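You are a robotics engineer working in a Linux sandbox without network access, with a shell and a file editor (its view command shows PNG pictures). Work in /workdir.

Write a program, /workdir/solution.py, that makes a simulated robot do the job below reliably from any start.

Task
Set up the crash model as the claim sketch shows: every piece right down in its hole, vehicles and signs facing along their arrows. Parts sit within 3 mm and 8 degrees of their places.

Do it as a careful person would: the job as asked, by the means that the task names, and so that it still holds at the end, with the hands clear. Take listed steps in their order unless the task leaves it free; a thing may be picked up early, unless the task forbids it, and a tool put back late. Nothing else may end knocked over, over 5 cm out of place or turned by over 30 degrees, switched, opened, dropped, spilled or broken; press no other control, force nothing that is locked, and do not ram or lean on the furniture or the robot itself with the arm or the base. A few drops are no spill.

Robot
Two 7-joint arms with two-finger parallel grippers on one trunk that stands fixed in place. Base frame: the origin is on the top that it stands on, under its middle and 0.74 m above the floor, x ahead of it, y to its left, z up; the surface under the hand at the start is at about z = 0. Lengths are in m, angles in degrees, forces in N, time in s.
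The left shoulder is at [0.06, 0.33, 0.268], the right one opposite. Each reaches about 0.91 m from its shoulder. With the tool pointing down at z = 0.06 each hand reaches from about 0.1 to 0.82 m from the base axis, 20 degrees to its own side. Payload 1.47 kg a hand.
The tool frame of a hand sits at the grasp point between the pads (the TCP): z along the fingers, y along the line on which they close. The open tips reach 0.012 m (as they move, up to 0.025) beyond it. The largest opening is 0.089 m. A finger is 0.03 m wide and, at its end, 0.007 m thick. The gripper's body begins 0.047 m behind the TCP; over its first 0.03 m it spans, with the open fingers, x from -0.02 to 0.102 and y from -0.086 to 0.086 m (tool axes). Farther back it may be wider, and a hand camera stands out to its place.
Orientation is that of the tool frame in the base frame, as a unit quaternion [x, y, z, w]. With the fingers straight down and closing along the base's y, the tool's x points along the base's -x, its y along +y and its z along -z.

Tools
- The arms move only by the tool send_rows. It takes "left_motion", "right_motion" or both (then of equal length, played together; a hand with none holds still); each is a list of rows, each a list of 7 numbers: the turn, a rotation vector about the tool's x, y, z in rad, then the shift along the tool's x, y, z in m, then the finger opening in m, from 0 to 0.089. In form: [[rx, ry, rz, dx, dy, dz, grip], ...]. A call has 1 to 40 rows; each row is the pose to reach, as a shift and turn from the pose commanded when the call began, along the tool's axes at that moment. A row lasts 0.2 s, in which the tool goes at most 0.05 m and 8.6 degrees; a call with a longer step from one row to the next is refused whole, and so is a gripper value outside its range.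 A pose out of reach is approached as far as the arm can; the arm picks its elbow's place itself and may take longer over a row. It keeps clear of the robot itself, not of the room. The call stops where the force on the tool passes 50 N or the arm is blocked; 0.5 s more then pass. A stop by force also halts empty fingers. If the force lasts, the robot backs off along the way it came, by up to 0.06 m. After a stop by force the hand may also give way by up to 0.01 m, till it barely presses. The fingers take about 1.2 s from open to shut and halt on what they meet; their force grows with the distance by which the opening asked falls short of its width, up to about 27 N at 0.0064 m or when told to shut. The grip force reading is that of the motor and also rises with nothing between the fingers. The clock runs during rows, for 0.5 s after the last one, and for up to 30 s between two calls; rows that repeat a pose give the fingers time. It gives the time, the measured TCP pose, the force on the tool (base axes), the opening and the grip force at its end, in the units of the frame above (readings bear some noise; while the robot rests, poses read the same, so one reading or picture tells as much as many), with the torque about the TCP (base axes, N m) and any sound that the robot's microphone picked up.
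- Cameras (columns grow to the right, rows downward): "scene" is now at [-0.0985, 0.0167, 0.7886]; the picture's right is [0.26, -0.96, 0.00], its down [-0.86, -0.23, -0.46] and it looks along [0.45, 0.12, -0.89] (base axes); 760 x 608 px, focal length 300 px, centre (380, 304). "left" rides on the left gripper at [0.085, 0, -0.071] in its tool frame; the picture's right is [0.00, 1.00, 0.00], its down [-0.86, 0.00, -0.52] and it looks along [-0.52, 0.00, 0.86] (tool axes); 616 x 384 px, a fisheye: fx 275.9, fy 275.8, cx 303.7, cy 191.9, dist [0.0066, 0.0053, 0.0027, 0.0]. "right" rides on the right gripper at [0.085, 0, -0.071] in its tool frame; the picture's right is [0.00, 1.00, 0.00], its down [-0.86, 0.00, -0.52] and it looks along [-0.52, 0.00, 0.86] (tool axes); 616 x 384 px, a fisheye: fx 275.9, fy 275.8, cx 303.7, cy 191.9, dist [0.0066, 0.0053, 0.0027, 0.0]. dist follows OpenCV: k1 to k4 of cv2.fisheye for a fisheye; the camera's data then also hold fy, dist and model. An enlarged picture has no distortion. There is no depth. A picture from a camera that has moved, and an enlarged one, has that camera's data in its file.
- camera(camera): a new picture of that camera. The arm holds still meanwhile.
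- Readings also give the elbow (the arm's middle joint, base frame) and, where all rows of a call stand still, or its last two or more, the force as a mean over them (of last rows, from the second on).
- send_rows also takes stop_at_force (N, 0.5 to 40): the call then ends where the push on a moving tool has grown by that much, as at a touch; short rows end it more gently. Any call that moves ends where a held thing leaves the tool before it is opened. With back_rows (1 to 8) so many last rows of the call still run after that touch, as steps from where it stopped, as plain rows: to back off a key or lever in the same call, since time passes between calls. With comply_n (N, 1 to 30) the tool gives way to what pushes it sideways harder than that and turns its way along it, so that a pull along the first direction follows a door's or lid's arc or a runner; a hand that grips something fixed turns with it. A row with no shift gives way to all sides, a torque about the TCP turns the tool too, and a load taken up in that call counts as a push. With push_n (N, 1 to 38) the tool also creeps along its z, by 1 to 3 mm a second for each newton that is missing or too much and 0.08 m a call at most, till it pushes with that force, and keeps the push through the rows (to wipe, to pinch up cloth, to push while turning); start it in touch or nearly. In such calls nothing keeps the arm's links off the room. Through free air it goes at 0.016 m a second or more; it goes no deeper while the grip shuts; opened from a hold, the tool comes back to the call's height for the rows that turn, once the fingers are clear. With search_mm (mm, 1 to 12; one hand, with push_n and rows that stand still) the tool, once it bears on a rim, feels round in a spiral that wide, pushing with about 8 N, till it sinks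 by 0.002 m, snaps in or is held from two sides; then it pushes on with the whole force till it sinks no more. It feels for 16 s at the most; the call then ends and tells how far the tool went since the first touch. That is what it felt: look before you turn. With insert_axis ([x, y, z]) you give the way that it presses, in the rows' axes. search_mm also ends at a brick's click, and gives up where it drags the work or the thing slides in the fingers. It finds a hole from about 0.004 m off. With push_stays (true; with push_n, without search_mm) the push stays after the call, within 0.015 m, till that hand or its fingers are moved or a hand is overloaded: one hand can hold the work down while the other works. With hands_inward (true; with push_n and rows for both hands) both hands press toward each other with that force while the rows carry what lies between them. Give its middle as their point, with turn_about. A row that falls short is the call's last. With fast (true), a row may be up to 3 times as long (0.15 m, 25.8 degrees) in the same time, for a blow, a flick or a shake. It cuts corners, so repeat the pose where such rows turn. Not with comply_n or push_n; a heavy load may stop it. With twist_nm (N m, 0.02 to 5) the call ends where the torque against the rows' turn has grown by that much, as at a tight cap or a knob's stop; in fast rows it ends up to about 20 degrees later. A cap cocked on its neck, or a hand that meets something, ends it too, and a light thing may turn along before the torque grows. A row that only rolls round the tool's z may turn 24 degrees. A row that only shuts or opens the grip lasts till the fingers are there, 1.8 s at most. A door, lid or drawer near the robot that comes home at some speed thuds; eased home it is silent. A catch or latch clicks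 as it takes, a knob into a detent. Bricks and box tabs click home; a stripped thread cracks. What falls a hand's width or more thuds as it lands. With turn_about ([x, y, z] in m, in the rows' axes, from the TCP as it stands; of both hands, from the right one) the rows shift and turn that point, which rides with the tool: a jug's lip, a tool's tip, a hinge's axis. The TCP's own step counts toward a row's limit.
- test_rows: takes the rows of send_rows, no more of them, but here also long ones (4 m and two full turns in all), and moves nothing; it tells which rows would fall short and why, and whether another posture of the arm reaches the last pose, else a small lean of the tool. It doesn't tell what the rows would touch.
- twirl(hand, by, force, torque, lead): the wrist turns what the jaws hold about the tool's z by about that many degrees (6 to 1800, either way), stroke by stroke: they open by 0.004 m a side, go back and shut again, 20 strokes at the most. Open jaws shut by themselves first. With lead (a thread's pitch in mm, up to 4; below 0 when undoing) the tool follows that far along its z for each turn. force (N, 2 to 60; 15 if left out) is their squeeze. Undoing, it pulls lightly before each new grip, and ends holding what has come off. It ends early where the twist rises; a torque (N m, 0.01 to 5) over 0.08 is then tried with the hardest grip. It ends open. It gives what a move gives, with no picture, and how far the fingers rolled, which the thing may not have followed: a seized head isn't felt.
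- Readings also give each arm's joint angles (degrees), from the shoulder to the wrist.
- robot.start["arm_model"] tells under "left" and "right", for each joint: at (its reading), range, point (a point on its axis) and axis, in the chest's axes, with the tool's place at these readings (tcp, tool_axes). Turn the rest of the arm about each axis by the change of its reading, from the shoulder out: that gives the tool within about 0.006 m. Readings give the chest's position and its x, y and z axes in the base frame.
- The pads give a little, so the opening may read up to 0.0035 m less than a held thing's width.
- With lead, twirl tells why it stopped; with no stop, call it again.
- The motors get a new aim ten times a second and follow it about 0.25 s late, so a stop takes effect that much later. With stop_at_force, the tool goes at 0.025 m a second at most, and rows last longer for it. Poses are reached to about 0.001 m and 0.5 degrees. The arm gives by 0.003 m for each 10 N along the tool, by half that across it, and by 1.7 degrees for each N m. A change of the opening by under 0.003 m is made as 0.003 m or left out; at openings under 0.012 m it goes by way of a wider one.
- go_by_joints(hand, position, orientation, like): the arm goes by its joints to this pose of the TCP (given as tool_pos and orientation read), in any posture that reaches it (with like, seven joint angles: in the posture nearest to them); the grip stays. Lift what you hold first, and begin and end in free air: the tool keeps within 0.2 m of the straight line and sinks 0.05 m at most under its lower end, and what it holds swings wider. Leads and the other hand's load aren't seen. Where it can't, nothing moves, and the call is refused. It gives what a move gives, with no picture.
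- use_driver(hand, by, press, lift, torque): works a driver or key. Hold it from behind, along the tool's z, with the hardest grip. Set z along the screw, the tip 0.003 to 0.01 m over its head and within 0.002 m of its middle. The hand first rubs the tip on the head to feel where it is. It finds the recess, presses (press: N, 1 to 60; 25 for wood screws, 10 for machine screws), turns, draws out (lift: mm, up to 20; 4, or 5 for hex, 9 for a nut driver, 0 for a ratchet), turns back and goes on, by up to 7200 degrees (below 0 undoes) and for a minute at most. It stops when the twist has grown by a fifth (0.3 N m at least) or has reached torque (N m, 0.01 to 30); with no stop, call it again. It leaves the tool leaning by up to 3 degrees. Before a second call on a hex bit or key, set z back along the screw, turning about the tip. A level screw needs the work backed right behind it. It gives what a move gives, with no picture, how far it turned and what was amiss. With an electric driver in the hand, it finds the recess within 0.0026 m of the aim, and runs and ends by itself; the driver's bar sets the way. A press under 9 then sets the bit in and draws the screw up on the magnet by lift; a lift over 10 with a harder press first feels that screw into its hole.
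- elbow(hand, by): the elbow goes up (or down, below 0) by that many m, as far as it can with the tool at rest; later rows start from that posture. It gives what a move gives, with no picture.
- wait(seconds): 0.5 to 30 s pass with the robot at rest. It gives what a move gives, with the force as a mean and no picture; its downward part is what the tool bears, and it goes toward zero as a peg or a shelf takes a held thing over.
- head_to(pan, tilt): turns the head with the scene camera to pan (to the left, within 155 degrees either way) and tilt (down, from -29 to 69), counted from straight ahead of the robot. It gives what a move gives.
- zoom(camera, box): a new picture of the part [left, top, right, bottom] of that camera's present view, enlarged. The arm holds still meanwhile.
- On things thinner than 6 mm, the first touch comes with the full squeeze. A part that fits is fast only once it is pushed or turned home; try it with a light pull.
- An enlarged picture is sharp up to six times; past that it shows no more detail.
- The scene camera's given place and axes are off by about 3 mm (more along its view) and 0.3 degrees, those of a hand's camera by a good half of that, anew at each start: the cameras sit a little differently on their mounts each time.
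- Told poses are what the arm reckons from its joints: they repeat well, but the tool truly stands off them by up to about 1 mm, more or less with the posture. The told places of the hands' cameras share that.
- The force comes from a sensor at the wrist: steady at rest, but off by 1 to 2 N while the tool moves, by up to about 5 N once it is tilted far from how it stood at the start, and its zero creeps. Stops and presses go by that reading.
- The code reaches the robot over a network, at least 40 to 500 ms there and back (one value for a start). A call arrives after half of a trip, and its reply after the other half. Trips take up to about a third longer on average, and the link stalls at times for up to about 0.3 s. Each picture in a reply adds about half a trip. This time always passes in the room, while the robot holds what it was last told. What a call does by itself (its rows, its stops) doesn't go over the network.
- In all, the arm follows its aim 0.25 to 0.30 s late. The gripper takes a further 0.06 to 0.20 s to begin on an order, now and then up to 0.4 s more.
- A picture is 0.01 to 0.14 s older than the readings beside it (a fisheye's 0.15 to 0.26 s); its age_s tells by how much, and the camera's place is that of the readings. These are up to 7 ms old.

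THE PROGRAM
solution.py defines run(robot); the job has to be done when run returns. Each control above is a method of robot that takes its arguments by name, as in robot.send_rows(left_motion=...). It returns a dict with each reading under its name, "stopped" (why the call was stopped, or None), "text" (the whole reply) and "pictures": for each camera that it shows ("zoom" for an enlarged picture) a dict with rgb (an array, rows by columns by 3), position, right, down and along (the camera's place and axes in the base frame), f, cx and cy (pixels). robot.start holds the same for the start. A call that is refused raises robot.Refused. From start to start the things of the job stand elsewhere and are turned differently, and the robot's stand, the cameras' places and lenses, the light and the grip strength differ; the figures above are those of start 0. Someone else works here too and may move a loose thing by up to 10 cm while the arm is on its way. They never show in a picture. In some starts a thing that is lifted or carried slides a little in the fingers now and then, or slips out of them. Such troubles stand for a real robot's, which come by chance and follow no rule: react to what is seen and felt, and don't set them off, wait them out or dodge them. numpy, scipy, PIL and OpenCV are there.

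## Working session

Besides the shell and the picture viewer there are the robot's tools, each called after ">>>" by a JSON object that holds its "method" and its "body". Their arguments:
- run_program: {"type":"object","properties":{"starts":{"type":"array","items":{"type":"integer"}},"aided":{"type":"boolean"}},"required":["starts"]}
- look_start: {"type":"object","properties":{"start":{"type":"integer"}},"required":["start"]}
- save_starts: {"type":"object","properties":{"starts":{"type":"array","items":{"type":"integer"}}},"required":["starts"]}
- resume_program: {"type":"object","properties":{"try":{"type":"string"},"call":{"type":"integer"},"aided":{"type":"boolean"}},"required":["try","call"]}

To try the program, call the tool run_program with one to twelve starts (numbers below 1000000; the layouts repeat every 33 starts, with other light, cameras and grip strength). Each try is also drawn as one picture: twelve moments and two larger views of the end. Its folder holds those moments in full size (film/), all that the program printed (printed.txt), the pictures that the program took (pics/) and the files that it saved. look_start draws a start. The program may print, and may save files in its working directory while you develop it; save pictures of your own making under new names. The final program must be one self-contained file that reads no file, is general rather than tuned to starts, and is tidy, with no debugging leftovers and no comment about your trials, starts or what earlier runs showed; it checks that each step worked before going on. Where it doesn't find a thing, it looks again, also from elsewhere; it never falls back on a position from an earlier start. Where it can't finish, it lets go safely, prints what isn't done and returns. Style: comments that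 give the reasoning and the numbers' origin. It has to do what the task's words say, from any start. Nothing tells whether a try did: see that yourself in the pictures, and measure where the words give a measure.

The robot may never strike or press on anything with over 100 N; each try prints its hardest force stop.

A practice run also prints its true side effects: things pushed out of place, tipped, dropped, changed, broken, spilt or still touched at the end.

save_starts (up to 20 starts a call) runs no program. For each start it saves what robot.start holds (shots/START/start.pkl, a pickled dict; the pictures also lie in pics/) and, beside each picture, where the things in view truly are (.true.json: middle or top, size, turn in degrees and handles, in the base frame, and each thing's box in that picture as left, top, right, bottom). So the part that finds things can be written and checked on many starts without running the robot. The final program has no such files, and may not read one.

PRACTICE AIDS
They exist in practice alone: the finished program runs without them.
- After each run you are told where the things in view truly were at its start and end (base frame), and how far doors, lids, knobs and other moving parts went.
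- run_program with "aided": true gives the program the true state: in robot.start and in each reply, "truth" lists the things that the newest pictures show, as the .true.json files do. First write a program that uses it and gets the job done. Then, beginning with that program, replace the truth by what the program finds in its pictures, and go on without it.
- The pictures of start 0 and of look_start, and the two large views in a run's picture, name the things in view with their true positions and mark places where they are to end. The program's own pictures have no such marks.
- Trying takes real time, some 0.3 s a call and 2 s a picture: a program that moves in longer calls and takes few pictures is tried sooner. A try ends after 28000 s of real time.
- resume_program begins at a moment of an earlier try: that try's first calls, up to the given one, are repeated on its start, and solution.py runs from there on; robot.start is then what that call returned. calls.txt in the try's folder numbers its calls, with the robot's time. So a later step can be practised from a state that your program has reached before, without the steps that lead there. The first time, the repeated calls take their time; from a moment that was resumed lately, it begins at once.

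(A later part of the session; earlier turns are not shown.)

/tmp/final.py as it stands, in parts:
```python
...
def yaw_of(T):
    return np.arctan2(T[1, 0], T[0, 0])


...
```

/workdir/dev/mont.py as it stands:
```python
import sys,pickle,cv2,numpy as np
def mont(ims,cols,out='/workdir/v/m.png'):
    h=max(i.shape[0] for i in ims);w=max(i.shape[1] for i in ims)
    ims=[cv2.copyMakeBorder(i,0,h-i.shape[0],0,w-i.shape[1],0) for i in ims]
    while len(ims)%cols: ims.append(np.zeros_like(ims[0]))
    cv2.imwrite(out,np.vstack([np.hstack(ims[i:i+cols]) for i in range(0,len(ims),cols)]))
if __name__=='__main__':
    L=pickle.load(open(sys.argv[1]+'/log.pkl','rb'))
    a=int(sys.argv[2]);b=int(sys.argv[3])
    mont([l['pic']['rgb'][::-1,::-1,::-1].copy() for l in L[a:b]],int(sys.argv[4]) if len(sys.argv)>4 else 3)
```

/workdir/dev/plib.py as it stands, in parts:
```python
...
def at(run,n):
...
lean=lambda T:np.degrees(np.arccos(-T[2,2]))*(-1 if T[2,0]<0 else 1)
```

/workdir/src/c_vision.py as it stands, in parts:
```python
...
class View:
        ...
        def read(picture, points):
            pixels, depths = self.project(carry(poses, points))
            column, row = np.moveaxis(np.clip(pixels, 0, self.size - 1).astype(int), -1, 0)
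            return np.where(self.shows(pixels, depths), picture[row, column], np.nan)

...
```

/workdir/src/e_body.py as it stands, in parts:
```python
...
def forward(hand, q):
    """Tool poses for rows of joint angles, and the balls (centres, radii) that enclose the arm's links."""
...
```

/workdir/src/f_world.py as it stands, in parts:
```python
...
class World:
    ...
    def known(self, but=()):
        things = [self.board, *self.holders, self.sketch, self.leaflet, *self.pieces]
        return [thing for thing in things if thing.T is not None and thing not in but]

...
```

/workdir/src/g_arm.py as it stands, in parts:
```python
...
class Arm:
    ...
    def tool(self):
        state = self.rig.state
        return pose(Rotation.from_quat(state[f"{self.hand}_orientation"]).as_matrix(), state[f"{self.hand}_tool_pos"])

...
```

```bash
cd /workdir; cat src/g_arm.py src/e_body.py
```

```text
# ---------------------------------------------------------------- moving and looking

class Setback(Exception):
    """A step didn't work; the job goes on from what is known now."""


class NoWay(Setback):
    """An arm can't get to a pose; it stands in free air."""


class Rig:
    """The robot: its latest readings, its two arms and its cameras."""

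    def __init__(self, robot, world):
        self.robot, self.world, self.state = robot, world, dict(robot.start)
        self.arms = {hand: Arm(self, hand) for hand in SIDES}
        self.gains = {camera: np.ones(3) for camera in ("scene", *SIDES)}
        self.lenses, self.scene_error = dict(robot.start["pictures"]), np.zeros(3)
        self.at_rest = True

    def call(self, control, **arguments):
        try:
            reply = getattr(self.robot, control)(**arguments)
        except self.robot.Refused as refusal:
            raise Setback(f"{control} was refused: {refusal}") from refusal
        self.state.update(reply)
        for arm in self.arms.values():
            if arm.load:
                arm.hold(arm.load, arm.held)
        if reply.get("stopped"):  #dbg
            log("  stopped:", control, reply["stopped"])  #dbg
        return reply

    def holder_of(self, piece):
        return next((arm for arm in self.arms.values() if arm.load is piece), None)

    def rest(self):
        """Lets the arms come to rest. They trail their aim, and a picture is up to 0.26 s older than its readings."""
        if not self.at_rest:
            self.call("wait", seconds=0.5)
            self.at_rest = True
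            for arm in self.arms.values():
                arm.take_bearings()

    def turn_head(self, pan):
        self.call("head_to", pan=pan, tilt=62)
        self.lenses["scene"] = self.call("camera", camera="scene")["pictures"]["scene"]

    def look(self, camera, point, focal):
        """A picture about a point, enlarged to that focal length (px), with all known things expected in it."""
        self.rest()
        lens = self.lenses[camera]
        size = np.array(lens["rgb"].shape[1::-1])
        if camera == "scene":
            local = carry(inverse(camera_pose(lens)), point)
            offset, error = local[:2] / local[2], self.scene_error
        else:
            hand = self.arms[camera]
            local = carry(inverse(hand.tool @ CAMERA), point)
            offset = unit(local[:2]) * np.arctan2(norm(local[:2]), local[2])        # a fisheye maps angles
            error = hand.tool[:3, :3] @ hand.camera_error
        half = size / 2 * min(lens["f"] / focal, 1)
        middle = np.clip(lens["f"] * offset + (lens["cx"], lens["cy"]), half, size - half)
        box_ = [int(edge) for edge in (*(middle - half), *(middle + half))]
        picture = self.call("zoom", camera=camera, box=box_)["pictures"]["zoom"]
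        view = View(picture, shifted(camera_pose(picture), error), self.gains[camera])
        view.name = camera
        view.body = [(TRUNK, pose())] + [part for arm in self.arms.values() for part in arm.parts(camera)]
        self.expect(view)
        keep(self, view, picture)  #dbg
        return view

    def expect(self, view, *but):
        """Readies a view for measuring some things: all the others are expected."""
        view.expect(view.body + [(thing.shape, thing.T) for thing in self.world.known(but)])
        return view


def camera_pose(picture):
    axes = np.column_stack([picture["right"], picture["down"], picture["along"]])
    return pose(Rotation.from_matrix(axes).as_matrix(), picture["position"])


def between(A, B, shares):
    """Poses on the straight way from A to B."""
    shares = np.asarray(shares, float)[:, None]
    return pose(A[:3, :3] @ turn(shares * turn_of(A[:3, :3].T @ B[:3, :3])), A[:3, 3] + shares * (B[:3, 3] - A[:3, 3]))


def are_near(A, B, scale=1.0):
    return norm(A[:3, 3] - B[:3, 3]) < 0.03 * scale and angle_between(A, B) < 17 * DEG * scale


def backed(T, distance):
    """A tool pose drawn back along its fingers."""
    return shifted(T, -np.asarray(distance)[..., None] * T[..., :3, 2])


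class Arm:
    def __init__(self, rig, hand):
        self.rig, self.hand = rig, hand
        self.aim, self.grip = self.tool, FULLY_OPEN     # what was last commanded
        self.camera_error = np.zeros(3)
        self.load, self.held = None, None               # the piece in the fingers, and its pose in the tool
        self.hold_is_known = False                      # whether a picture has borne that pose out
        self.ruled_out, self.stuck = [], False          # tool poses that it has failed to reach; the parking pose too
        # The robot keeps its links well clear of the shoulders and the other upper arm; no row leads behind the mast.
        self.keep_out = [Block(pose(position=shoulder(hand)), (0.1, 0.1, 0.095), 0.1),
                         Block(pose(position=shoulder(hand) * (1, -1, 1) + 0.1 * Z), (0.135, 0.135, 0.195), 0.135),
                         Block(pose(position=-0.58 * X), (0.5, 0.2, 1))]

    @property
    def tool(self):
        state = self.rig.state
        return pose(Rotation.from_quat(state[f"{self.hand}_orientation"]).as_matrix(), state[f"{self.hand}_tool_pos"])

    @property
    def joints(self):
        return np.radians(self.rig.state[f"{self.hand}_joint angles"])

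    @property
    def gap(self):
        return self.rig.state[f"{self.hand}_finger_gap"]

    @property
    def other(self):
        return next(arm for arm in self.rig.arms.values() if arm is not self)

    def hold(self, piece, held):
        self.load, self.held, piece.T = piece, held, self.tool @ held

    def parts(self, camera):
        """What of this arm can show in a camera's picture."""
        gripper = gripper_shape(round(self.gap / MM), camera != self.hand), self.tool
        return [gripper] if camera == self.hand else [gripper, (arm_shape(self.hand, self.joints), pose())]

    def skin(self):
        """Corners of the gripper and of its load in the tool's frame, and the room that each is to have."""
        points, room = gripper_balls(round(self.grip / MM), False)
        if self.load:
            points = np.vstack([points, carry(self.held, self.load.shape.corners)])
        return points, np.pad(room, (0, len(points) - len(room)))

    def robot_blocks(self):
        """The rest of the robot, as obstacles."""
        tool, balls = forward(self.other.hand, self.other.joints)
        links = [rod(balls[a], balls[b], LINK_RADII[a]) for a, b in ((0, 2), (3, 4), (4, 9), (10, 11), (11, 14))]
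        return TRUNK_BLOCKS + links + [Block(tool @ pose(position=(0.025, 0, -0.06)), (0.08, 0.087, 0.085))]

    def posture(self, T, obstacles):
        """The most comfortable joint angles for a tool pose, and their cost; None if it can't be had.

        Postures with the elbow up and the wrist unflipped can all be reached from each other by rows.
        With the wrist bent by over 120 degrees, the camera may meet the forearm.
        """
        q = arm_postures(self.hand, T)
        q = q[(np.abs(q[:, 2:6]) < np.radians([75, 170, 115, 120])).all(1)]
        if not len(q) or self.stuck or any(are_near(T, failed) for failed in self.ruled_out):
            return None, np.inf
        links = forward(self.hand, q)[1][:, BEYOND_ELBOW]
        room = clearance(obstacles + self.keep_out, links, LINK_RADII[BEYOND_ELBOW], 0.06)
        slack = np.minimum(q - JOINT_LOW, JOINT_HIGH - q)
        cost = (q[:, 2] / 0.8) ** 2 + (q[:, 4] / 1.8) ** 2 + np.exp(-slack / (12 * DEG)) @ (2, 2, 2, 2, 2, 2, 6)
        cost += 2 * np.exp(-(q[:, 3] - 40 * DEG) / (12 * DEG))        # a stretched arm gives and can't follow
        cost += np.where(room > 8 * MM, 0.03 / np.maximum(room, MM) - 0.5, np.inf)
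        return (q[np.argmin(cost)], cost.min()) if np.isfinite(cost.min()) else (None, np.inf)

    def rows(self, poses):
        steps = inverse(self.aim) @ np.array(poses)
        turns = turn_of(steps[:, :3, :3])
        for k in range(1, len(turns)):        # past half a turn, a rotation vector must not flip round
            options = turns[k] + np.array([[0], [-2 * np.pi], [2 * np.pi]]) * unit(turns[k])
            turns[k] = options[np.argmin(norm(options - turns[k - 1]))]
        rows = np.column_stack([turns, steps[:, :3, 3], np.full(len(steps), self.grip)])
        return {f"{self.hand}_motion": rows.tolist()}

    def send(self, poses, grip=None, **options):
        """Goes through these poses, a row for each; tells whether the last one was reached."""
        self.grip = self.grip if grip is None else float(np.clip(grip, 0, FULLY_OPEN))
        reply = self.rig.call("send_rows", **self.rows(poses), **options)
        self.rig.at_rest = False
        miss, twist = norm((self.tool - poses[-1])[:3, 3]), angle_between(self.tool, poses[-1])
        arrived = not reply["stopped"] and miss < 7 * MM and twist < 3 * DEG        # it may still trail by some mm
        self.aim = poses[-1] if arrived else self.tool
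        if not arrived and "push_n" not in options:  #dbg
            log("  missed by %.1f mm %.1f deg" % (miss / MM, twist / DEG), np.degrees(self.joints).round())  #dbg
        return arrived

    def take_bearings(self):
        """Rows count from the commanded pose, which a resting tool misses by about 0.4 mm at random.

        Meeting the reading part way averages that out; a larger gap means that the command was lost track of.
        """
        close = norm((self.tool - self.aim)[:3, 3]) < 1.2 * MM and angle_between(self.tool, self.aim) < DEG
        if not close:  #dbg
            log("  bearings", self.hand, (self.tool - self.aim)[:3, 3] / MM, "%.1f deg" % (angle_between(self.tool, self.aim) / DEG))  #dbg
        self.aim = between(self.aim, self.tool, [0.4 if close else 1])[0]

    def line(self, T, grip=None, step=0.04, **options):
        count = max(norm(T[:3, 3] - self.aim[:3, 3]) / step, angle_between(self.aim, T) / (8 * DEG))
        count = int(np.clip(np.ceil(count), 1, 40))
        return self.send(between(self.aim, T, np.arange(1, count + 1) / count), grip, **options)

    def fingers(self, opening):
        self.send([self.aim], opening)

    def route(self, q_from, q_to):
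        """Tool poses along the straight way in joint space, raised where things are in the way; or None."""
        count = int(np.abs(q_to - q_from).max() / (3 * DEG)) + 3
        tools, balls = forward(self.hand, np.linspace(q_from, q_to, count))
        points, room = self.skin()
        points = np.concatenate([carry(tools, points), balls[:, -5:]], 1)
        room = np.concatenate([room, LINK_RADII[-5:]])
        things, lift = self.rig.world.obstacles([self.load]), np.zeros(count)
        if not self.load:        # an empty hand also keeps over anything that has been moved unseen
            things.append(Block(pose(), (2, 2, 0.085)))
        tight = np.arange(count)
        while len(tight):        # 25 mm is more than the arm cuts off a corner at these speeds
            tight = tight[clearance(things, points[tight] + lift[tight, None, None] * Z, room) < 25 * MM]
            lift[tight] += 0.01
            if lift.max() > 0.35:
                return None
        way = np.concatenate([[0], np.cumsum(norm(np.diff(tools[:, :3, 3], axis=0)))])
        lift = (lift - np.maximum(np.abs(way - way[:, None]) - 0.03, 0)).max(1)
        raised = np.concatenate([points, balls[:, BEYOND_ELBOW][:, :-5]], 1) + lift[:, None, None] * Z
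        room = clearance(self.robot_blocks(), raised, np.concatenate([room, LINK_RADII[BEYOND_ELBOW][:-5]]))
        if room.min() < min(room[0] - 3 * MM, room[-1] - 3 * MM, 0.015):
            return None
        return shifted(tools, lift[:, None] * Z)

    def routes(self, q):
        """Ways to a posture: straight, by way of the arm folded up, or by way of its parking pose."""
        yield self.route(self.joints, q)
        middle = (self.joints + q) / 2 * [1, 0, 0, 0, 0, 0, 1]
        folded = [middle + np.radians([lean, 0, 0, 115, 0, 65, 0]) for lean in (0, 25, -25, 50, -50, 80, -80)]
        for halfway in (*folded, self.parking_posture):
            legs = self.route(self.joints, halfway), self.route(halfway, q)
            if legs[0] is not None and legs[1] is not None:
                yield np.concatenate(legs)

    def in_rows(self, way):
        """Thins closely spaced poses out to rows as long as allowed (0.05 m, 8.6 degrees)."""
        dense = [self.aim]
        for T in way:
            count = int(max(norm(T[:3, 3] - dense[-1][:3, 3]) / 0.008, angle_between(T, dense[-1]) / (1.5 * DEG))) + 1
            dense += list(between(dense[-1], T, np.arange(1, count + 1) / count))
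        rows = [dense[0]]
        for before, T in zip(dense, dense[1:]):
            if norm(T[:3, 3] - rows[-1][:3, 3]) > 0.045 or angle_between(T, rows[-1]) > 7.8 * DEG:
                rows.append(before)
        return np.array(rows[1:] + [dense[-1]])

    def can_follow(self, way, then=()):
        """Asks the robot whether it would get through a way, and through some poses after it."""
        sparse = way[np.linspace(len(way) - 1, 0, min(len(way), 40 - len(then))).astype(int)[::-1]]
        try:
            text = self.rig.call("test_rows", **self.rows([*sparse, *then]))["text"]
        except Setback:        # too long to be tested, and so to be a good way
            return False
        if "fall short" in text:  #dbg
            log("  test of", len(sparse), "+", len(then), re.sub(r"(\d+, )+", "..", text)[:200])  #dbg
        return "fall short" not in text

    def follow(self, way):
        for part in np.array_split(way, (len(way) - 1) // 21 + 1):        # 21 rows turn by less than half a turn
            within_a_row = norm((part[0] - self.aim)[:3, 3]) < 0.049 and angle_between(part[0], self.aim) < 8.5 * DEG
            if not ((within_a_row or self.line(part[0])) and self.send(part)):
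                return False
        return True

    def travel(self, T, grip=None, then=()):
        """Goes to a tool pose in free air, such that the poses `then` can be reached from there."""
        self.grip = self.grip if grip is None else min(grip, FULLY_OPEN)
        obstacles = self.rig.world.obstacles([self.load]) + self.robot_blocks()
        q, _ = self.posture(T, obstacles)
        # test_rows reckons with the fingers as they are now, so beside a pedestal `then` is tested on arrival.
        late = len(then) and not self.load and clearance(KEPT_FREE, carry(then[0], self.skin()[0]), enough=0.05) < 0.05
        for attempt in range(2 * (q is not None)):
            ways = islice((self.in_rows([*way, T]) for way in self.routes(q) if way is not None), 3)
            way = next((way for way in ways if self.can_follow(way, () if late else then)), None)
            arrived = way is not None and self.follow(way)
            self.check_load()
            if arrived:
                log("  posture off", np.degrees(self.joints - q).round(), "links %.0f mm" % (clearance(obstacles, forward(self.hand, self.joints)[1][BEYOND_ELBOW], LINK_RADII[BEYOND_ELBOW], 0.1) / MM))  #dbg
                if not late or self.can_follow(np.array(then)):
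                    return
                break
            if attempt == 0 and not self.unwind(obstacles) and way is None:
                break
        self.ruled_out += [T] * (T is not self.parking_pose)
        raise NoWay("the arm can't get there")

    def rise(self):
        """Goes up by 8 cm, or else as far aslant, by the first free way; tells whether there was one.

        What bars the way is a pedestal or the arm's own links, so ways that lead off from its shoulder come first.
        """
        outward = unit((self.aim[:3, 3] - shoulder(self.hand)) * (1, 1, 0))
        sides = about(Z, np.radians([0, 45, -45, 90, -90, 135, -135, 180])) @ outward
        obstacles, points = self.rig.world.obstacles([self.load]), self.skin()[0]
        for direction in unit(np.vstack([Z, sides + Z, sides + 0.3 * Z])):
            way = shifted(self.aim, np.outer(np.arange(9) * 0.01, direction))
            room = clearance(obstacles, carry(way, points), enough=5 * MM)
            if room.min() > room[0] - MM and self.can_follow(way[2::2]):
                log("  rise", direction)  #dbg
                return self.line(way[-1], stop_at_force=10)
        return False

    def unwind(self, obstacles):
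        """Gets out of a tight spot or an awkward posture that rows have led into; tells whether the arm moved."""
        before = self.joints
        for _ in range(3):
            if self.tool[2, 3] > 0.2 or not self.rise():
                break
        for T in between(self.tool, self.parking_pose, (0, 0.3, 0.6, 1)):
            q, _ = self.posture(T, obstacles)
            if q is None or self.tool[2, 3] < 0.15:        # going by joints, the tool may sink by 5 cm
                continue
            if np.abs(q - self.joints).max() > 35 * DEG:
                with suppress(Setback):
                    self.rig.call("go_by_joints", hand=self.hand, position=T[:3, 3].tolist(),
                                  orientation=Rotation.from_matrix(T[:3, :3]).as_quat().tolist(),
                                  like=np.degrees(q).tolist())
                    self.aim, self.rig.at_rest = self.tool, False
                    log("  unwound", np.degrees(self.joints).round(), np.degrees(q).round())  #dbg
            if np.abs(q - self.joints).max() <= 35 * DEG:
                break
        return np.abs(self.joints - before).max() > 3 * DEG

    def check_load(self):
        """Shut fingers that have met tell that the piece has slipped out."""
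        if self.load:
            self.rig.rest()
            if self.gap < 2 * MM:
                piece, self.load = self.load, None
                piece.lose()
                raise Setback(f"the {piece.kind} slipped out")

    @cached_property
    def parking_pose(self):
        """High up and to its own side with the upper arm upright: it hides little and is out of the other's way."""
        side = SIDES[self.hand]
        return pose(turn(Z * side * 35 * DEG) @ np.diag([1, -1, -1]), (0.4, 0.55 * side, 0.46))

    @cached_property
    def parking_posture(self):
        return self.posture(self.parking_pose, [])[0]

    @property
    def parked(self):
        return norm(self.tool[:3, 3] - self.parking_pose[:3, 3]) < 0.02

    def park(self):
        """An arm that can't get there stays out of the job for a while, and the other works round it."""
        try:
            if not self.parked:
                self.travel(self.parking_pose)
        except NoWay:
            self.stuck = True
            log("  STUCK", self.hand)  #dbg


# ---------------------------------------------------------------- the robot's body

SIDES = {"left": 1, "right": -1}
# Links and joint ranges of the arms, as robot.start["arm_model"] tells them.
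UPPER_ARM, FOREARM, HAND = np.array([[0.0525, 0, 0.293], [-0.0775, 0, 0.3425], [-0.076, 0, 0.2468]])
JOINT_LOW = np.radians([-175, -116, -175, -3, -175, -95, -175])
JOINT_HIGH = np.radians([175, 118, 175, 181, 175, 178, 175])
# The hand camera's pose in the tool and the largest opening, from the robot's description.
CAMERA = pose(np.column_stack([Y, unit([-0.856, 0, -0.517]), unit([-0.517, 0, 0.856])]), (0.085, 0, -0.071))
FULLY_OPEN = 0.0889


def shoulder(hand):
    return np.array([0.06, 0.33 * SIDES[hand], 0.268])


def forward(hand, q):
    """Tool poses for rows of joint angles, and the balls (centres, radii) that enclose the arm's links."""
    s, q = -SIDES[hand], np.asarray(q).T
    R2 = about(Z, s * q[0]) @ about(Y, q[1])
    R3 = R2 @ about(Z, s * q[2])
    R4 = R3 @ about(Y, q[3])
    R6 = R4 @ about(Z, s * q[4]) @ about(Y, q[5])
    elbow = shoulder(hand) + R3 @ UPPER_ARM
    wrist = elbow + R4 @ FOREARM
    tool = pose(R6 @ about(Z, s * q[6] + np.pi), wrist + R6 @ HAND)
    balls = [shoulder(hand) + R2 @ Z * d for d in (0.08, 0.14, 0.2)] + [elbow]
    balls += [elbow + R4 @ (FOREARM[0], 0, d) for d in np.arange(0.04, 0.31, 0.05)] + [wrist]
    balls += [carry(tool, -Z * d) for d in (0.27, 0.235, 0.2, 0.165)]
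    return tool, np.stack(balls, -2)


# Radii of these balls: upper arm, elbow, forearm, wrist, and the hand's shank.
LINK_RADII = np.array([0.075] * 3 + [0.085] + [0.055] * 6 + [0.07] + [0.045] * 4)
BEYOND_ELBOW = np.s_[4:]


def arm_postures(hand, T):
    """All joint angles that reach a tool pose, with the last joint in steps of 3 degrees.

    That joint fixes the wrist's place, its distance the elbow's bend, and the wrist's cross axis,
    which stands square to the forearm, the plane of the arm.
    """
    s = -SIDES[hand]
    q7 = np.radians(np.arange(-171, 172, 3))
    R6 = T[:3, :3] @ about(Z, -s * q7 - np.pi)
    span = T[:3, 3] - R6 @ HAND - shoulder(hand)
    bend = (norm(span) ** 2 - UPPER_ARM @ UPPER_ARM - FOREARM @ FOREARM) / (2 * norm(UPPER_ARM) * norm(FOREARM))
    q4 = np.arccos(np.clip(bend, -1, 1)) + np.arctan2(*UPPER_ARM[::2]) - np.arctan2(*FOREARM[::2])
    E = about(Y, q4)
    own, line, cross_axis = unit(UPPER_ARM + E @ FOREARM), unit(span), R6[:, :, 1]
    own_side = np.cross(Y, own)
    along = (cross_axis * line).sum(1)
    square = cross_axis - along[:, None] * line
    cosine = -(E[:, :, 2] * own).sum(1) * along / ((E[:, :, 2] * own_side).sum(1) * norm(square) + 1e-12)
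    possible = (np.abs(bend) < 0.98) & (np.abs(cosine) < 1)
    found = []
    for swing, lean in product((1, -1), repeat=2):
        sine = swing * np.sqrt(np.maximum(1 - cosine ** 2, 0))
        side = cosine[:, None] * unit(square) + sine[:, None] * np.cross(line, unit(square))
        R3 = np.stack([side, np.cross(line, side), line], 2) @ np.stack([own_side, 0 * own + Y, own], 1)
        M = np.swapaxes(R3 @ E, 1, 2) @ R6
        found.append(np.column_stack([
            s * np.arctan2(lean * R3[:, 1, 2], lean * R3[:, 0, 2]), lean * np.arccos(np.clip(R3[:, 2, 2], -1, 1)),
            s * np.arctan2(lean * R3[:, 2, 1], -lean * R3[:, 2, 0]), q4,
            s * np.arctan2(-M[:, 0, 1], M[:, 1, 1]), np.arctan2(-M[:, 2, 0], M[:, 2, 2]), q7])[possible])
    q = np.vstack(found)
    return q[((q > JOINT_LOW + 6 * DEG) & (q < JOINT_HIGH - 6 * DEG)).all(1)]


def fingertip(opening):
    """How far the tips reach beyond the TCP: 12 mm when open and 25 mm at most, as they swing on 55 mm links."""
    return np.sqrt(0.055 ** 2 - (0.035465 - (FULLY_OPEN - opening) / 2) ** 2) - 0.03004


PAD_WIDTH, PAD_LENGTH, PAD_CORNER = 30 * MM, 39 * MM, 4 * MM


def finger_parts(opening):
    """Pads first, then their links (mm, tool frame), as measured from pictures."""
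    y, tip = opening / 2 / MM, fingertip(opening) / MM
    pad = np.vstack([lathe((4, 0), sides=12)[:, :2] + (x, tip - 4) for x in (-11, 11)] + [grid((-15, 15), (tip - 39,))])

    def link(half, *joints):
        discs = np.vstack([lathe((r, 0), sides=8)[:, :2] + (at_y, at_z) for at_y, at_z, r in joints])
        return prism(discs, (-half, half))[:, [1, 0, 2]]

    root, knee, knuckle = (y + 11, tip - 46, 8), (y + 25, tip - 61, 7), (0.73 * y + 47, tip - 80, 7)
    finger = [prism(pad, (y, y + 7)), box((-8, 8), (y + 7, y + 13), (tip - 48, tip - 10)), link(8, root, knee),
              link(7, knee, knuckle), link(14, root, (20, -72, 8)), link(7, knuckle, (35, -85, 8))]
    return [("black", part * (1, side, 1)) for part in finger for side in (1, -1)]


# The gripper's body, a plug, the camera and its bracket.
HAND_PARTS = [("white", np.vstack([box((-22, 22), (-50, 50), (-47,)), box((-33, 33), (-50, 50), (-110,)),
                                   lathe((38, -150))])),
              ("black", box((-55, -30), (-15, 15), (-120, -80))), ("black", box((70, 102), (-22, 22), (-100, -65))),
              ("black", np.vstack([box((30, 40), (-15, 15), (-130, -115)), box((80, 90), (-15, 15), (-105, -90))]))]


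@lru_cache(None)
def gripper_shape(opening_mm, with_camera):
    return Shape(finger_parts(opening_mm * MM) + HAND_PARTS[:4 if with_camera else 1])


@lru_cache(None)
def gripper_balls(opening_mm, fine):
    """Points on the gripper's edges and faces (or just its corners), and the room that each is to have."""
    points, room = [], []
    for k, solid in enumerate(gripper_shape(opening_mm, True).solids):
        pitch, margin = (4 * MM, 0) if k < 4 else (9 * MM, 2 * MM) if k < 12 else (11 * MM, 6 * MM)
        skin = solid.corners
        if fine:
            inner = grid(*(np.linspace(a, b, int((b - a) / pitch) + 2) for a, b in zip(skin.min(0), skin.max(0))))
            depth = (inner @ solid.planes[:, :3].T + solid.planes[:, 3]).max(1)
            skin = np.vstack([skin, solid.edge_points(pitch)[:, :3], inner[(depth < 1e-5) & (depth > -pitch / 2)]])
        skin = skin[np.unique(np.round(skin / (0.6 * pitch if k > 1 else MM)), axis=0, return_index=True)[1]]
        points.append(skin)
        room.append(np.full(len(skin), margin))
    return np.vstack(points), np.concatenate(room)


def arm_shape(hand, q):
    """The arm's links and its shoulder's housing as white solids, for what they hide in a picture."""
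    skins = (forward(hand, q)[1][:, None] + 1.1 * LINK_RADII[:, None, None] * sphere(20)) / MM
    links = [skins[list(link)].reshape(-1, 3) for link in ((0, 2), (2, 3), (3, 4), (4, 9), (10, 11), (11, 14))]
    drum = lathe((65, -115), (65, 115), sides=10) @ frame_along(about(Z, -SIDES[hand] * q[0]) @ Y).T
    housing = np.vstack([shoulder(hand) / MM + drum, skins[:2].mean((0, 1)) + 0.9 * drum])
    return Shape([("white", points) for points in (*links, housing)])


# The arms' pedestals and the head's mast, which leans back to the scene camera.
PEDESTALS = [("white", lathe(*rings) + (60, y, 0)) for y in (330, -330)
             for rings in (((64, 0), (64, 12)), ((47, 0), (47, 170)), ((75, 170), (85, 270), (60, 335)))]
MAST = [("grey", lathe((56, 0), (56, 12))), ("black", box((-35, 65), (-32, 32), (0, 90))),
        ("grey", np.vstack([box((-30, 30), (-25, 25), (60,)), box((-170, -110), (-25, 25), (680,))]))]
TRUNK = Shape(PEDESTALS + MAST)
```

```bash
cd /workdir; sed -n 255,300p runs/027_start117/log.txt; ls runs/027_start117 | head -20; grep -n "" runs/027_start117/calls.txt | wc -l; cat dev/plib.py; cat dev/lib.py | head -80
```

```text
[176]     refit board share 0.98 [ 0.59 -2.32 -0.64] [-0.3  -0.14  0.01]
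[176]   picture 67 left t=379
[176]   in hand: share 0.88 moved [ 0.33 -0.4  -0.32] [ 0.06 -0.28 -0.06]
[176]       truth: err [ 0.4  0.4 -1. ] yaw 0 tilt 1/1 z 0.05
[176]     refit board share 0.97 [-0.06  0.38 -0.03] [ 0.   -0.1   0.04]
[176]   pushed: left -0.3 drift [ -0.19  -0.5  -12.5 ] [ 0.   -0.01 -0.02] force [-0.5, 0.9, 7.8]
[176]     eased [-0.6  0.7  0.3] [2.3, 0.3, -0.1]
[176]   bearings left [-1.06  0.79 -0.14] 0.4 deg
[177]   picture 68 left t=392
[177]     refit board share 0.98 [ 0.14 -0.34  0.04] [-0.    0.01 -0.01]
[177]   sits? pickup left share 0.87 [-0.12  0.31  0.15] [ 0.24  0.12 -0.08]
[177]       truth: err [ 0.8  0.  -0.4] yaw 0 tilt 0/0 z 0.029
[184] MOVE van up 0.94 left w72 tip [ 0. 20. 16.] lean -44/-40 cost 11.2 -> OWN t=392
[184]   posture off [-35.   4.  37.   1. -12. -10.   6.] links 100 mm
[184]   picture 69 left t=406
[185]   examined van as van 0.91 [  72.2 -200.3   18. ] moved 1.5 up 0.94 gap -1.4 plain
[185]     rival 0.24
[185]       truth: err [ 0.2  1.7 -1. ] yaw 0 tilt 20/20 z 0.019
[189] SETBACK Setback('there is no grip on the van') 
[193] no plan for van
[203] MOVE bus up -0.07 left w43 tip [-10.   4.  12.] lean 50/-40 cost 5.4 -> flat [1. 0. 0.] t=406
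[204]   stopped: send_rows stopped in row 6 (left hand): the force on the tool passed its limit at 58 N (the readings are from after the stop); the commanded pose is now the measured one
[204]   missed by 465.7 mm 60.2 deg [-18.  23.   9. 101.  41.  76. -42.]
[204]   rise [0. 0. 1.]
[204]   missed by 18.8 mm 2.1 deg [ -62.   44.   -1.   89.   37.   88. -142.]
[204]   no way
[204]   replan bus up -0.07 left w43 tip [-11.   3.  12.] lean -40/50 cost 5.8 -> flat [1. 0. 0.]
[204]   posture off [ 26.   3. -32.  -2.  15.   9.  -9.] links 100 mm
[204]   picture 70 left t=453
[205]     refit board share 0.87 [-0.47  5.69 -0.23] [-0.16  0.51  0.12]
[205]     refit holder share 0.97 [ 1.97  6.58 -0.84] [0.89 0.14 0.47]
[205]     refit holder share 0.73 [ 1.37  2.44 -0.57] [0.31 0.66 0.31]
[205]   examined bus as bus 0.86 [424.5 628.8  12.5] moved 1.3 up -0.08 gap -1.4 plain
[205]     rival 0.35
[205]       truth: err [-1.5  2.8 -1.5] yaw 0 tilt 95/94 z 0.014
[206]   replan bus up -0.08 left w43 tip [-11.   3.  12.] lean -40/50 cost 5.3 -> flat [1. 0. 0.]
[206]   gripped True gap 42.8 of 43.0 off [-0.37  0.13  0.52]
[206]   picture 71 left t=466
[206]   in hand: share 0.73 moved [ 1.1   0.43 -0.27] [ 0.01 -0.14 -0.24]
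[206]       truth: err [-1.2  1.8 -0.9] yaw 0 tilt 95/94 z 0.058
[207]   put bus up -0.08 left w43 tip [-9.  3. 12.] lean -40/50 cost 2.0 -> flat [1. 0. 0.]
[207]   posture off [ 24.  -4. -31.  -0.  12.   2. -11.] links 100 mm
[207]   picture 72 left t=478
[207]   in hand: share 0.78 moved [ 0.6   0.74 -0.28] [-0.3   0.05  0.02]
[207]       truth: err [-1.3 -0.6  0.7] yaw -128 tilt 90/90 z 0.128
[207]   stopped: send_rows stopped in row 6 (left hand): the force on the tool changed by as much as was asked; the commanded pose now lies on the row's line, as far along as the tool got
calls.txt
film
film.png
log.txt
pics
printed.txt
solution.py
v001.pkl
v002.pkl
v003.pkl
v004.pkl
v005.pkl
v006.pkl
v007.pkl
v008.pkl
v009.pkl
v010.pkl
v011.pkl
v012.pkl
v013.pkl
666
exec(open('/workdir/dev/t16.py').read().split("if __name__")[0])
W=pickle.load(open('runs/012_start1/world.pkl','rb'))
def at(run,n):
    rig,v=restore(run,n); w=rig.world; w.places=[Place(w.board,T,k) for h,T,k in W['places']]
    for p in w.pieces:
        for pl in w.places:
            if p.T is not None and pl.kind==p.kind and norm((p.T-pl.T)[:3,3])<0.003: p.place=pl
    for h,(k,held) in v.d['held'].items():
        if k:
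            a=rig.arms[h]; p=min((p for p in w.pieces if p.kind==k),key=lambda p:norm((p.T-a.tool@held)[:3,3])); a.hold(p,held); a.grip=0
    return rig,v
lean=lambda T:np.degrees(np.arccos(-T[2,2]))*(-1 if T[2,0]<0 else 1)
import glob,sys,pickle,os
def source(upto='z'):
    return ''.join(open(f).read() for f in sorted(glob.glob('/workdir/src/*.py')) if os.path.basename(f)[0]<=upto)
exec(compile(source(),'/workdir/all.py','exec'))
open('/workdir/all.py','w').write(source())
np.set_printoptions(precision=3,suppress=True,linewidth=170)
sys.path.insert(0,'/workdir/dev')
from mont import mont
NAMES={'model car':'car','model pickup':'pickup','model van':'van','model bus':'bus','impact marker':'marker','model hydrant':'hydrant','model barrel':'barrel','stop sign':'stop sign','speed limit sign':'speed sign','school sign':'school sign','model tree':'tree','model street lamp':'lamp'}
def cam_of(p): return pose(Rotation.from_matrix(np.column_stack([p['right'],p['down'],p['along']])).as_matrix(),p['position'])
def overlay(view,items,scale=1,crop=None,flip=True,reach=3,plain=False):
    im=np.clip(view.rgb,0,255).astype(np.uint8)[:,:,::-1].copy()
    im=(255*(im/255.)**0.75).astype(np.uint8)
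    im=cv2.resize(im,None,fx=scale,fy=scale,interpolation=cv2.INTER_CUBIC)
    allp=[]
    for shape,T in items:
        pts,n,tg,w,inner=view.edges(shape,T,reach)
        px=view.project(carry(T,pts))[0]
        for p,t,ww,nn in zip(px,tg,w,n):
            ok=ww>0.25 and abs((p-t)@nn)<1.3
            q=(p+0.5)*scale-0.5
            cv2.circle(im,(int(q[0]*16),int(q[1]*16)),12,(0,255,0) if ok else (255,0,255),-1,cv2.LINE_AA,4)
        allp.append(view.project(carry(T,shape.corners))[0])
    if crop:
        p=allp[0]; c=((p.min(0)+p.max(0))/2*scale).astype(int); h=int((p.max(0)-p.min(0)).max()*scale*0.58)+4
        im=cv2.getRectSubPix(im,(2*h,2*h),(float(c[0]),float(c[1]))); im=cv2.resize(im,(crop,crop),interpolation=cv2.INTER_AREA if 2*h>crop else cv2.INTER_CUBIC)
    return im[::-1,::-1].copy() if flip else im
import json,time
def rect(v,T,xr,yr,s):
    P=grid(np.arange(yr[1],yr[0],-1/s)-.5/s,np.arange(xr[0],xr[1],1/s)+.5/s,[0])[:,[1,0,2]]*MM
    uv,d=v.project(carry(T,P)); n=int(round((xr[1]-xr[0])*s))
    return cv2.remap(v.rgb,uv.reshape(-1,n,2).astype(np.float32),None,cv2.INTER_LINEAR)
def loadpic(path):
    j=json.load(open(path+'.json')); j={k:(np.array(v) if isinstance(v,list) else v) for k,v in j.items()}; j['rgb']=cv2.imread(path+'.png')[:,:,::-1].copy(); return j
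def wire(v,items,gamma=0.6):
    im=np.clip(v.rgb,0,255).astype(np.uint8)[:,:,::-1].copy(); im=(255*(im/255.)**gamma).astype(np.uint8)
    for sh,T in items:
        for so in sh.solids:
            px,d=v.project(carry(T,so.corners))
            if d.min()>0.012: cv2.polylines(im,[cv2.convexHull((px*16).astype(np.int32))],True,(0,255,0),1,cv2.LINE_AA,4)
    return im
def log(*a): print(*a)
def keep(*a): pass
class FakeRobot:
    class Refused(Exception): pass
    def __init__(s,st): s.start=st
def restore(run,n):
    """rig and view as they were at picture n of a run"""
    d=pickle.load(open('/workdir/runs/%s/v%03d.pkl'%(run,n),'rb')); d['pic']['rgb']=cv2.imdecode(d['pic']['rgb'],1)
    w=World(); rig=Rig(FakeRobot(dict(d['state'],pictures={})),w); w.middle=d['middle']
    for t,(k,T,m) in zip([w.board,*w.holders,w.sketch,w.leaflet,*w.pieces],d['things']): t.T,t.measured=T,m
    v=View(d['pic'],d['camera'],d['gain']); v.name=d['name']; v.body=[(TRUNK,pose())]+[p for a in rig.arms.values() for p in a.parts(v.name)]
    rig.expect(v); v.d=d
    return rig,v
def truth(n):
    out=[]
    for cam in ('scene','left','right'):
        j=json.load(open('/workdir/shots/%d/pics/000_%s.true.json'%(n%33,cam)))
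        for t in (j if isinstance(j,list) else j['things']):
            if not any(t['name']==o['name'] and norm(np.array(t['centre'])-o['centre'])<1e-3 for o in out): out.append(t)
    return out
```

```bash
cd /workdir; cat src/f_world.py | sed -n 1,200p
```

```text
# ---------------------------------------------------------------- what stands where

# The pieces, step by step as the leaflet lists them.
STEPS = [("car", "pickup"), ("van", "bus"), ("marker", "hydrant", "barrel", "barrel"),
         ("stop sign", "stop sign", "speed sign", "school sign"), ("tree", "tree", "lamp")]
KIT = [kind for step in STEPS for kind in step]


class Thing:
    """A shape with its pose, which is None while the thing is lost."""

    def __init__(self, kind, shape, T=None):
        self.kind, self.shape, self.T = kind, shape, T
        self.measured = False       # by a hand camera, from close by, leaving no doubt of kind and heading
        self.place = None           # the Place that it has been checked to sit in
        self.moves, self.failures = 0, 0

    @property
    def centre(self):
        return carry(self.T, self.shape.centre)

    def lose(self):
        self.T, self.measured, self.place = None, False, None


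class Place:
    """A piece's pose in a hole of a slab or, with no slab, on level ground. `kind` is what the sketch wants there."""

    def __init__(self, slab, local, kind=None):
        self.slab, self.local, self.kind = slab, local, kind
        self.drawn = self       # the sketch's own place, of which this may be another heading

    @property
    def T(self):
        return self.slab.T @ self.local if self.slab else self.local

    def headings(self, any_way):
        places = [Place(self.slab, self.local @ quarter, self.kind) for quarter in QUARTER_TURNS[:4 if any_way else 1]]
        for place in places:
            place.drawn = self
        return places


def holes_of(slab):
    return HOLE_POSES if slab.kind == "board" else pose(position=HOLDER_HOLES * MM)


class Block:
    """An obstacle: a box with its upright edges rounded by `disc`, grown all round by `ball`."""

    def __init__(self, T, half, disc=0.0, ball=0.0):
        self.T, self.half, self.disc, self.ball = T, np.array(half, float), disc, ball
        extent = np.abs(T[:3, :3]) @ self.half + ball
        self.bounds = np.concatenate([T[:3, 3] - extent, -T[:3, 3] - extent])

    def distance(self, points):
        """From points, given as three rows."""
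        local = np.float32(self.T[:3, :3].T) @ points - np.float32(self.T[:3, 3] @ self.T[:3, :3])[:, None]
        x, y, z = np.abs(local) - np.float32(self.half - (self.disc, self.disc, 0))[:, None]
        side = np.sqrt(np.maximum(x, 0) ** 2 + np.maximum(y, 0) ** 2) + np.minimum(np.maximum(x, y), 0)
        side -= np.float32(self.disc)
        outside = np.sqrt(np.maximum(side, 0) ** 2 + np.maximum(z, 0) ** 2)
        return outside + np.minimum(np.maximum(side, z), 0) - np.float32(self.ball)


def rod(a, b, radius):
    a, b = np.asarray(a, float), np.asarray(b, float)
    return Block(pose(frame_along(unit(b - a)), (a + b) / 2), (0, 0, norm(b - a) / 2), ball=radius)


@lru_cache(None)
def blocks_of(shape):
    """A thing's first three solids and its largest ones, each as a box or a cylinder."""
    if shape in (SKETCH, LEAFLET):
        return [Block(SHEET @ pose(position=(0, 0.148, -0.05)), (0.21, 0.15, 0.05))]
    blocks = []
    for k, solid in enumerate(shape.solids):
        low, high = solid.corners.min(0), solid.corners.max(0)
        half = (high - low) / 2
        if half.min() > MM and (k < 3 or (len(shape.solids) < 8 and solid.hull.volume > 2e-7)):
            radius = norm((solid.corners - (low + high) / 2)[:, :2]).max()
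            is_disc = radius < 1.05 * half[:2].min()
            blocks.append(Block(pose(position=(low + high) / 2), half, half[:2].min() * is_disc))
    return blocks


def clearance(blocks, points, radii=0.0, enough=0.03):
    """Least distance (up to `enough`) from each set of balls (..., n, 3) to some obstacles."""
    least = np.full(points.shape[:-2], enough)
    if not points.size or not blocks:
        return least
    sets = np.ascontiguousarray(points.reshape(-1, *points.shape[-2:]).T, np.float32)
    radii = np.broadcast_to(radii, points.shape[-2])[:, None]
    reach = np.vstack([sets.max(2), -sets.min(2)]) + radii.T + enough
    near = (np.array([block.bounds for block in blocks])[:, :, None] < reach).all(1)        # only these can matter
    for k in np.flatnonzero(near.any(1)):
        distance = blocks[k].distance(sets[:, near[k]].reshape(3, -1)).reshape(-1, sets.shape[2])
        least = np.minimum(least, (distance - radii[near[k]]).min(0).reshape(least.shape))
    return least


TRUNK_BLOCKS = [Block(pose(position=(0, 0, 0.006)), (0.056, 0.056, 0.006), 0.056),
                Block(pose(position=(0.015, 0, 0.045)), (0.05, 0.032, 0.045)),
                rod((0, 0, 0.06), (-0.14, 0, 0.68), 0.04)]
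for _hand in SIDES:
    TRUNK_BLOCKS += [Block(pose(position=shoulder(_hand) * (1, 1, 0) + Z * z), (r, r, h), r)
                     for r, z, h in ((0.064, 0.006, 0.006), (0.05, 0.09, 0.09), (0.08, 0.25, 0.08))]
    TRUNK_BLOCKS.append(Block(pose(position=(-0.005, shoulder(_hand)[1], 0.04)), (0.03, 0.03, 0.04)))        # its plugs
# As test_rows tells, the robot keeps its grippers out of a ball and a column at each pedestal.
KEPT_FREE = [Block(pose(position=(x, shoulder(hand)[1], 0.058)), (0, 0, height), ball=0.071)
             for hand in SIDES for x, height in ((0.077, 0), (0.06, 0.11))]


class World:
    def __init__(self):
        self.board = Thing("board", BOARD)
        self.holders = [Thing("holder", HOLDER), Thing("holder", HOLDER)]
        self.sketch, self.leaflet = Thing("sketch", SKETCH), Thing("leaflet", LEAFLET)
        self.pieces = [Thing(kind, SHAPES[kind]) for kind in KIT]
        self.places = []
        self.middle = 0.0       # y of the desk's middle

    def known(self, but=()):
        things = [self.board, *self.holders, self.sketch, self.leaflet, *self.pieces]
        return [thing for thing in things if thing.T is not None and thing not in but]

    def slabs(self):
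        return [slab for slab in (self.board, *self.holders) if slab.T is not None]

    def ground(self, but=None):
        return Ground([(slab.shape, slab.T) for slab in self.slabs() if slab is not but])

    def slab_under(self, point):
        return next((slab for slab in self.slabs() if Ground([(slab.shape, slab.T)]).height(point[None])[0] > 0), None)

    def free_places(self, kind):
        taken = [piece.place for piece in self.pieces]
        return [place for place in self.places if place.kind == kind and place not in taken]

    def on_desk(self, points):
        """Which points are over the part of the desk that lies before the stands."""
        inside = (points[:, 0] > -0.05) & (points[:, 0] < 0.64) & (np.abs(points[:, 1] - self.middle) < 0.62)
        inside &= clearance(TRUNK_BLOCKS, points[:, None]) > 4 * MM
        for stand in (self.sketch, self.leaflet):
            if stand.T is not None:
                local = carry(inverse(stand.T), points)
                inside &= (np.abs(local[:, 0]) > 0.225) | (local[:, 1] < 0.55 * local[:, 2])
        return inside

    def obstacles(self, but=()):
        """The things on the desk, the desk, the counter to its right, and what stands behind it."""
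        edge = self.middle - 0.6
        room = [((0, 0, -1), (2, 2, 1)), ((1.8, 0, 0), (1, 2, 1)), ((0, edge - 1, 0), (2, 1, 0.17)),
                ((0, edge - 1.08, 0), (2, 1, 0.36))]
        return [Block(pose(position=middle), half) for middle, half in room] + self.blocks(self.known(but))

    def blocks(self, things, but=None):
        """Things as obstacles; a piece not yet seen from close by is given 3 mm more."""
        return [Block(thing.T @ part.T, part.half, part.disc, 3 * MM * (thing in self.pieces and not thing.measured))
                for thing in things if thing.T is not None and thing is not but for part in blocks_of(thing.shape)]

    def shift(self, slab, T):
        """Gives a slab a new pose; what stands on it goes along."""
        for piece in self.pieces:
            if piece.T is not None and self.slab_under(piece.centre) is slab:
                piece.T = T @ inverse(slab.T) @ piece.T
        slab.T = T


def flat_pose(thing, x, y, yaw):
    height = {"board": BOARD_TOP, "holder": HOLDER_TOP}.get(thing.kind, 0.0)
    return pose(about(Z, yaw), np.stack(np.broadcast_arrays(x, y, height), -1))


def fit_flat(view, thing, T, reaches, doubt=0.02):
    """Fits the board, a holder or a stand, which all stand level, to its edges."""
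    level = flat_pose(thing, *T[:2, 3], yaw_of(T))
    prior = stiffness([doubt, doubt, doubt / 10], [0.3 * DEG, 0.3 * DEG, doubt / 0.25])
    return fit_edges(thing.shape, T, view, prior, reaches, level)


def find_flat(view, thing, ground):
    """Searches the free desk for the board, a holder or a stand; gives a pose and its edge share."""
    shape = LEAFLET_AND_DESK if thing.kind == "leaflet" else thing.shape
    if thing.kind in ("board", "holder"):
        xs, yaws = np.arange(0.1, 0.55, 0.025), np.arange(0, 360, 10)
    else:        # a stand faces the robot from the back of the desk
        xs, yaws = np.arange(0.36, 0.7, 0.02), np.arange(-120, -59, 6)
    poses = flat_pose(thing, *grid(xs, np.arange(-0.7, 0.71, 0.025), yaws * DEG).T)
    pixels, _ = view.project(poses[:, :3, 3])
    in_view = (np.abs(pixels / view.size - 0.5) < 0.7).all(1)
    poses = poses[in_view & (ground.height(poses[:, :3, 3], -0.06 * (thing.kind == "holder")) == 0)]
    if not len(poses):
        return None, 0.0
    px = MM * view.f / np.median(norm(poses[:, :3, 3] - view.origin))

    def score(poses, mm):
        if thing.kind == "holder":
```

```bash
cd /workdir; grep -n "" runs/027_start117/calls.txt | sed -n '195,250p' | cut -c1-200; ls runs/027_start117/film; cat runs/027_start117/printed.txt | tail -5; cat dev/show.py
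```

```text
195:195 388.3 s send_rows
196:196 390.2 s send_rows
197:197 391.6 s wait
198:198 392.1 s zoom
199:199 400.4 s test_rows
200:200 403.6 s send_rows
201:201 404.1 s test_rows
202:202 405.5 s wait
203:203 406.0 s zoom
204:204 426.2 s test_rows
205:205 430.8 s send_rows
206:206 432.8 s send_rows
207:207 433.3 s test_rows
208:208 437.6 s send_rows
209:209 438.1 s test_rows
210:210 441.9 s send_rows
211:211 443.1 s test_rows
212:212 447.2 s send_rows
213:213 451.3 s send_rows
214:214 452.8 s wait
215:215 453.3 s zoom
216:216 456.3 s send_rows
217:217 459.6 s send_rows
218:218 461.8 s send_rows
219:219 463.4 s send_rows
220:220 464.9 s send_rows
221:221 466.4 s wait
222:222 466.8 s zoom
223:223 468.8 s test_rows
224:224 472.6 s send_rows
225:225 476.5 s send_rows
226:226 477.9 s wait
227:227 478.5 s zoom
228:228 480.3 s send_rows
229:229 482.8 s send_rows
230:230 485.1 s send_rows
231:231 486.6 s wait
232:232 488.2 s send_rows
233:233 490.1 s send_rows
234:234 491.5 s wait
235:235 492.0 s zoom
236:236 497.4 s test_rows
237:237 501.3 s send_rows
238:238 502.7 s wait
239:239 503.2 s zoom
240:240 505.8 s send_rows
241:241 509.1 s send_rows
242:242 510.9 s send_rows
243:243 512.5 s send_rows
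244:244 514.0 s send_rows
245:245 515.5 s wait
246:246 515.9 s zoom
247:247 516.8 s test_rows
248:248 520.4 s send_rows
249:249 525.1 s send_rows
250:250 526.5 s wait
00_0s.png
01_32s.png
02_69s.png
03_156s.png
04_225s.png
05_320s.png
06_451s.png
07_630s.png
08_828s.png
09_1026s.png
10_1207s.png
11_1356s.png
Setback: there is no grip on the van
The model is set up.
exec(open('/workdir/dev/lib.py').read())
# usage: show.py run n1 n2 ... [-c cols] [-s scale] [-w]
import argparse
a=argparse.ArgumentParser(); a.add_argument('run'); a.add_argument('n',nargs='+'); a.add_argument('-c',type=int,default=3); a.add_argument('-s',type=float,default=0.8); a.add_argument('-p',action='store_true'); a=a.parse_args()
ims=[]
for n in a.n:
    run=a.run
    if ':' in n: run,n=n.split(':')
    rig,v=restore(run,int(n))
    items=[] if a.p else [(t.shape,t.T) for t in rig.world.known()]
    for h,(k,held) in v.d['held'].items():
        if k and held is not None and not a.p: items.append((SHAPES[k],rig.arms[h].tool@held))
    im=wire(v,items,0.75)
    if v.name!='scene': im=im[::-1,::-1].copy()
    im=cv2.resize(im,None,fx=a.s,fy=a.s,interpolation=cv2.INTER_AREA); cv2.putText(im,'%s %s'%(n,v.name),(5,18),0,0.6,(0,255,255),2); ims.append(im)
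mont(ims,a.c)
```

```bash
cd /workdir; cat > /tmp/t1.py <<'E'
exec(open('/workdir/dev/plib.py').read())
rig,v=at('027_start117',69)
L,R=rig.arms['left'],rig.arms['right']
print('left q',np.degrees(L.joints).round(),L.tool[:3,3],lean(L.tool)); print('right q',np.degrees(R.joints).round(),R.tool[:3,3])
q=np.radians([-18,23,9,101,41,76,-42])
T,b=forward('left',q); print(T); print(b)
print('middle',rig.world.middle)
for t in rig.world.known(): print(t.kind,t.T[:3,3].round(3), round(np.degrees(yaw_of(t.T))))
rig2,v2=at('027_start117',70)
print(np.degrees(rig2.arms['left'].joints).round(),rig2.arms['left'].tool[:3,3])
print(np.degrees(rig2.arms['right'].joints).round(),rig2.arms['right'].tool[:3,3])
E
python /tmp/t1.py
```

```text
left q [ 38.  22.  36. 127.  56.  36.  87.] [ 0.113 -0.183  0.087] -44.10538273974172
right q [-27.  -8.  -4.  87.  -1. 101.   3.] [ 0.402 -0.548  0.46 ]
[[ 0.97  -0.227 -0.088  0.586]
 [-0.221 -0.673 -0.706  0.268]
 [ 0.101  0.704 -0.703  0.188]
 [ 0.     0.     0.     1.   ]]
[[0.09  0.34  0.342]
 [0.112 0.347 0.397]
 [0.134 0.354 0.452]
 [0.217 0.372 0.517]
 [0.292 0.388 0.56 ]
 [0.333 0.393 0.532]
 [0.374 0.398 0.504]
 [0.415 0.404 0.476]
 [0.457 0.409 0.449]
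 [0.498 0.414 0.421]
 [0.541 0.42  0.392]
 [0.61  0.458 0.378]
 [0.607 0.433 0.353]
 [0.603 0.409 0.329]
 [0.6   0.384 0.304]]
middle 0.17074209615264735
board [0.301 0.17  0.02 ] -90
holder [ 0.289 -0.143  0.018] -90
holder [0.288 0.486 0.018] -90
sketch [ 0.489 -0.062  0.   ] -90
car [0.279 0.21  0.02 ] -90
pickup [0.271 0.137 0.02 ] 15
van [ 0.069 -0.199  0.009] 147
bus [0.414 0.624 0.014] 115
marker [ 0.264 -0.149  0.018] -90
hydrant [0.444 0.566 0.009] -19
barrel [ 0.105 -0.066  0.009] -27
barrel [0.102 0.597 0.009] 8
stop sign [ 0.324 -0.092  0.018] -180
stop sign [0.324 0.429 0.018] -180
speed sign [0.326 0.537 0.017] 178
school sign [ 0.263 -0.316  0.008] -144
tree [0.062 0.419 0.009] -16
tree [ 0.179 -0.282  0.009] 173
lamp [ 0.385 -0.147  0.018] -90
[-37.  36. -26.  97.  43.  86.  36.] [0.41  0.675 0.088]
[-27.  -8.  -5.  87.  -1. 101.   3.] [ 0.403 -0.549  0.46 ]
```

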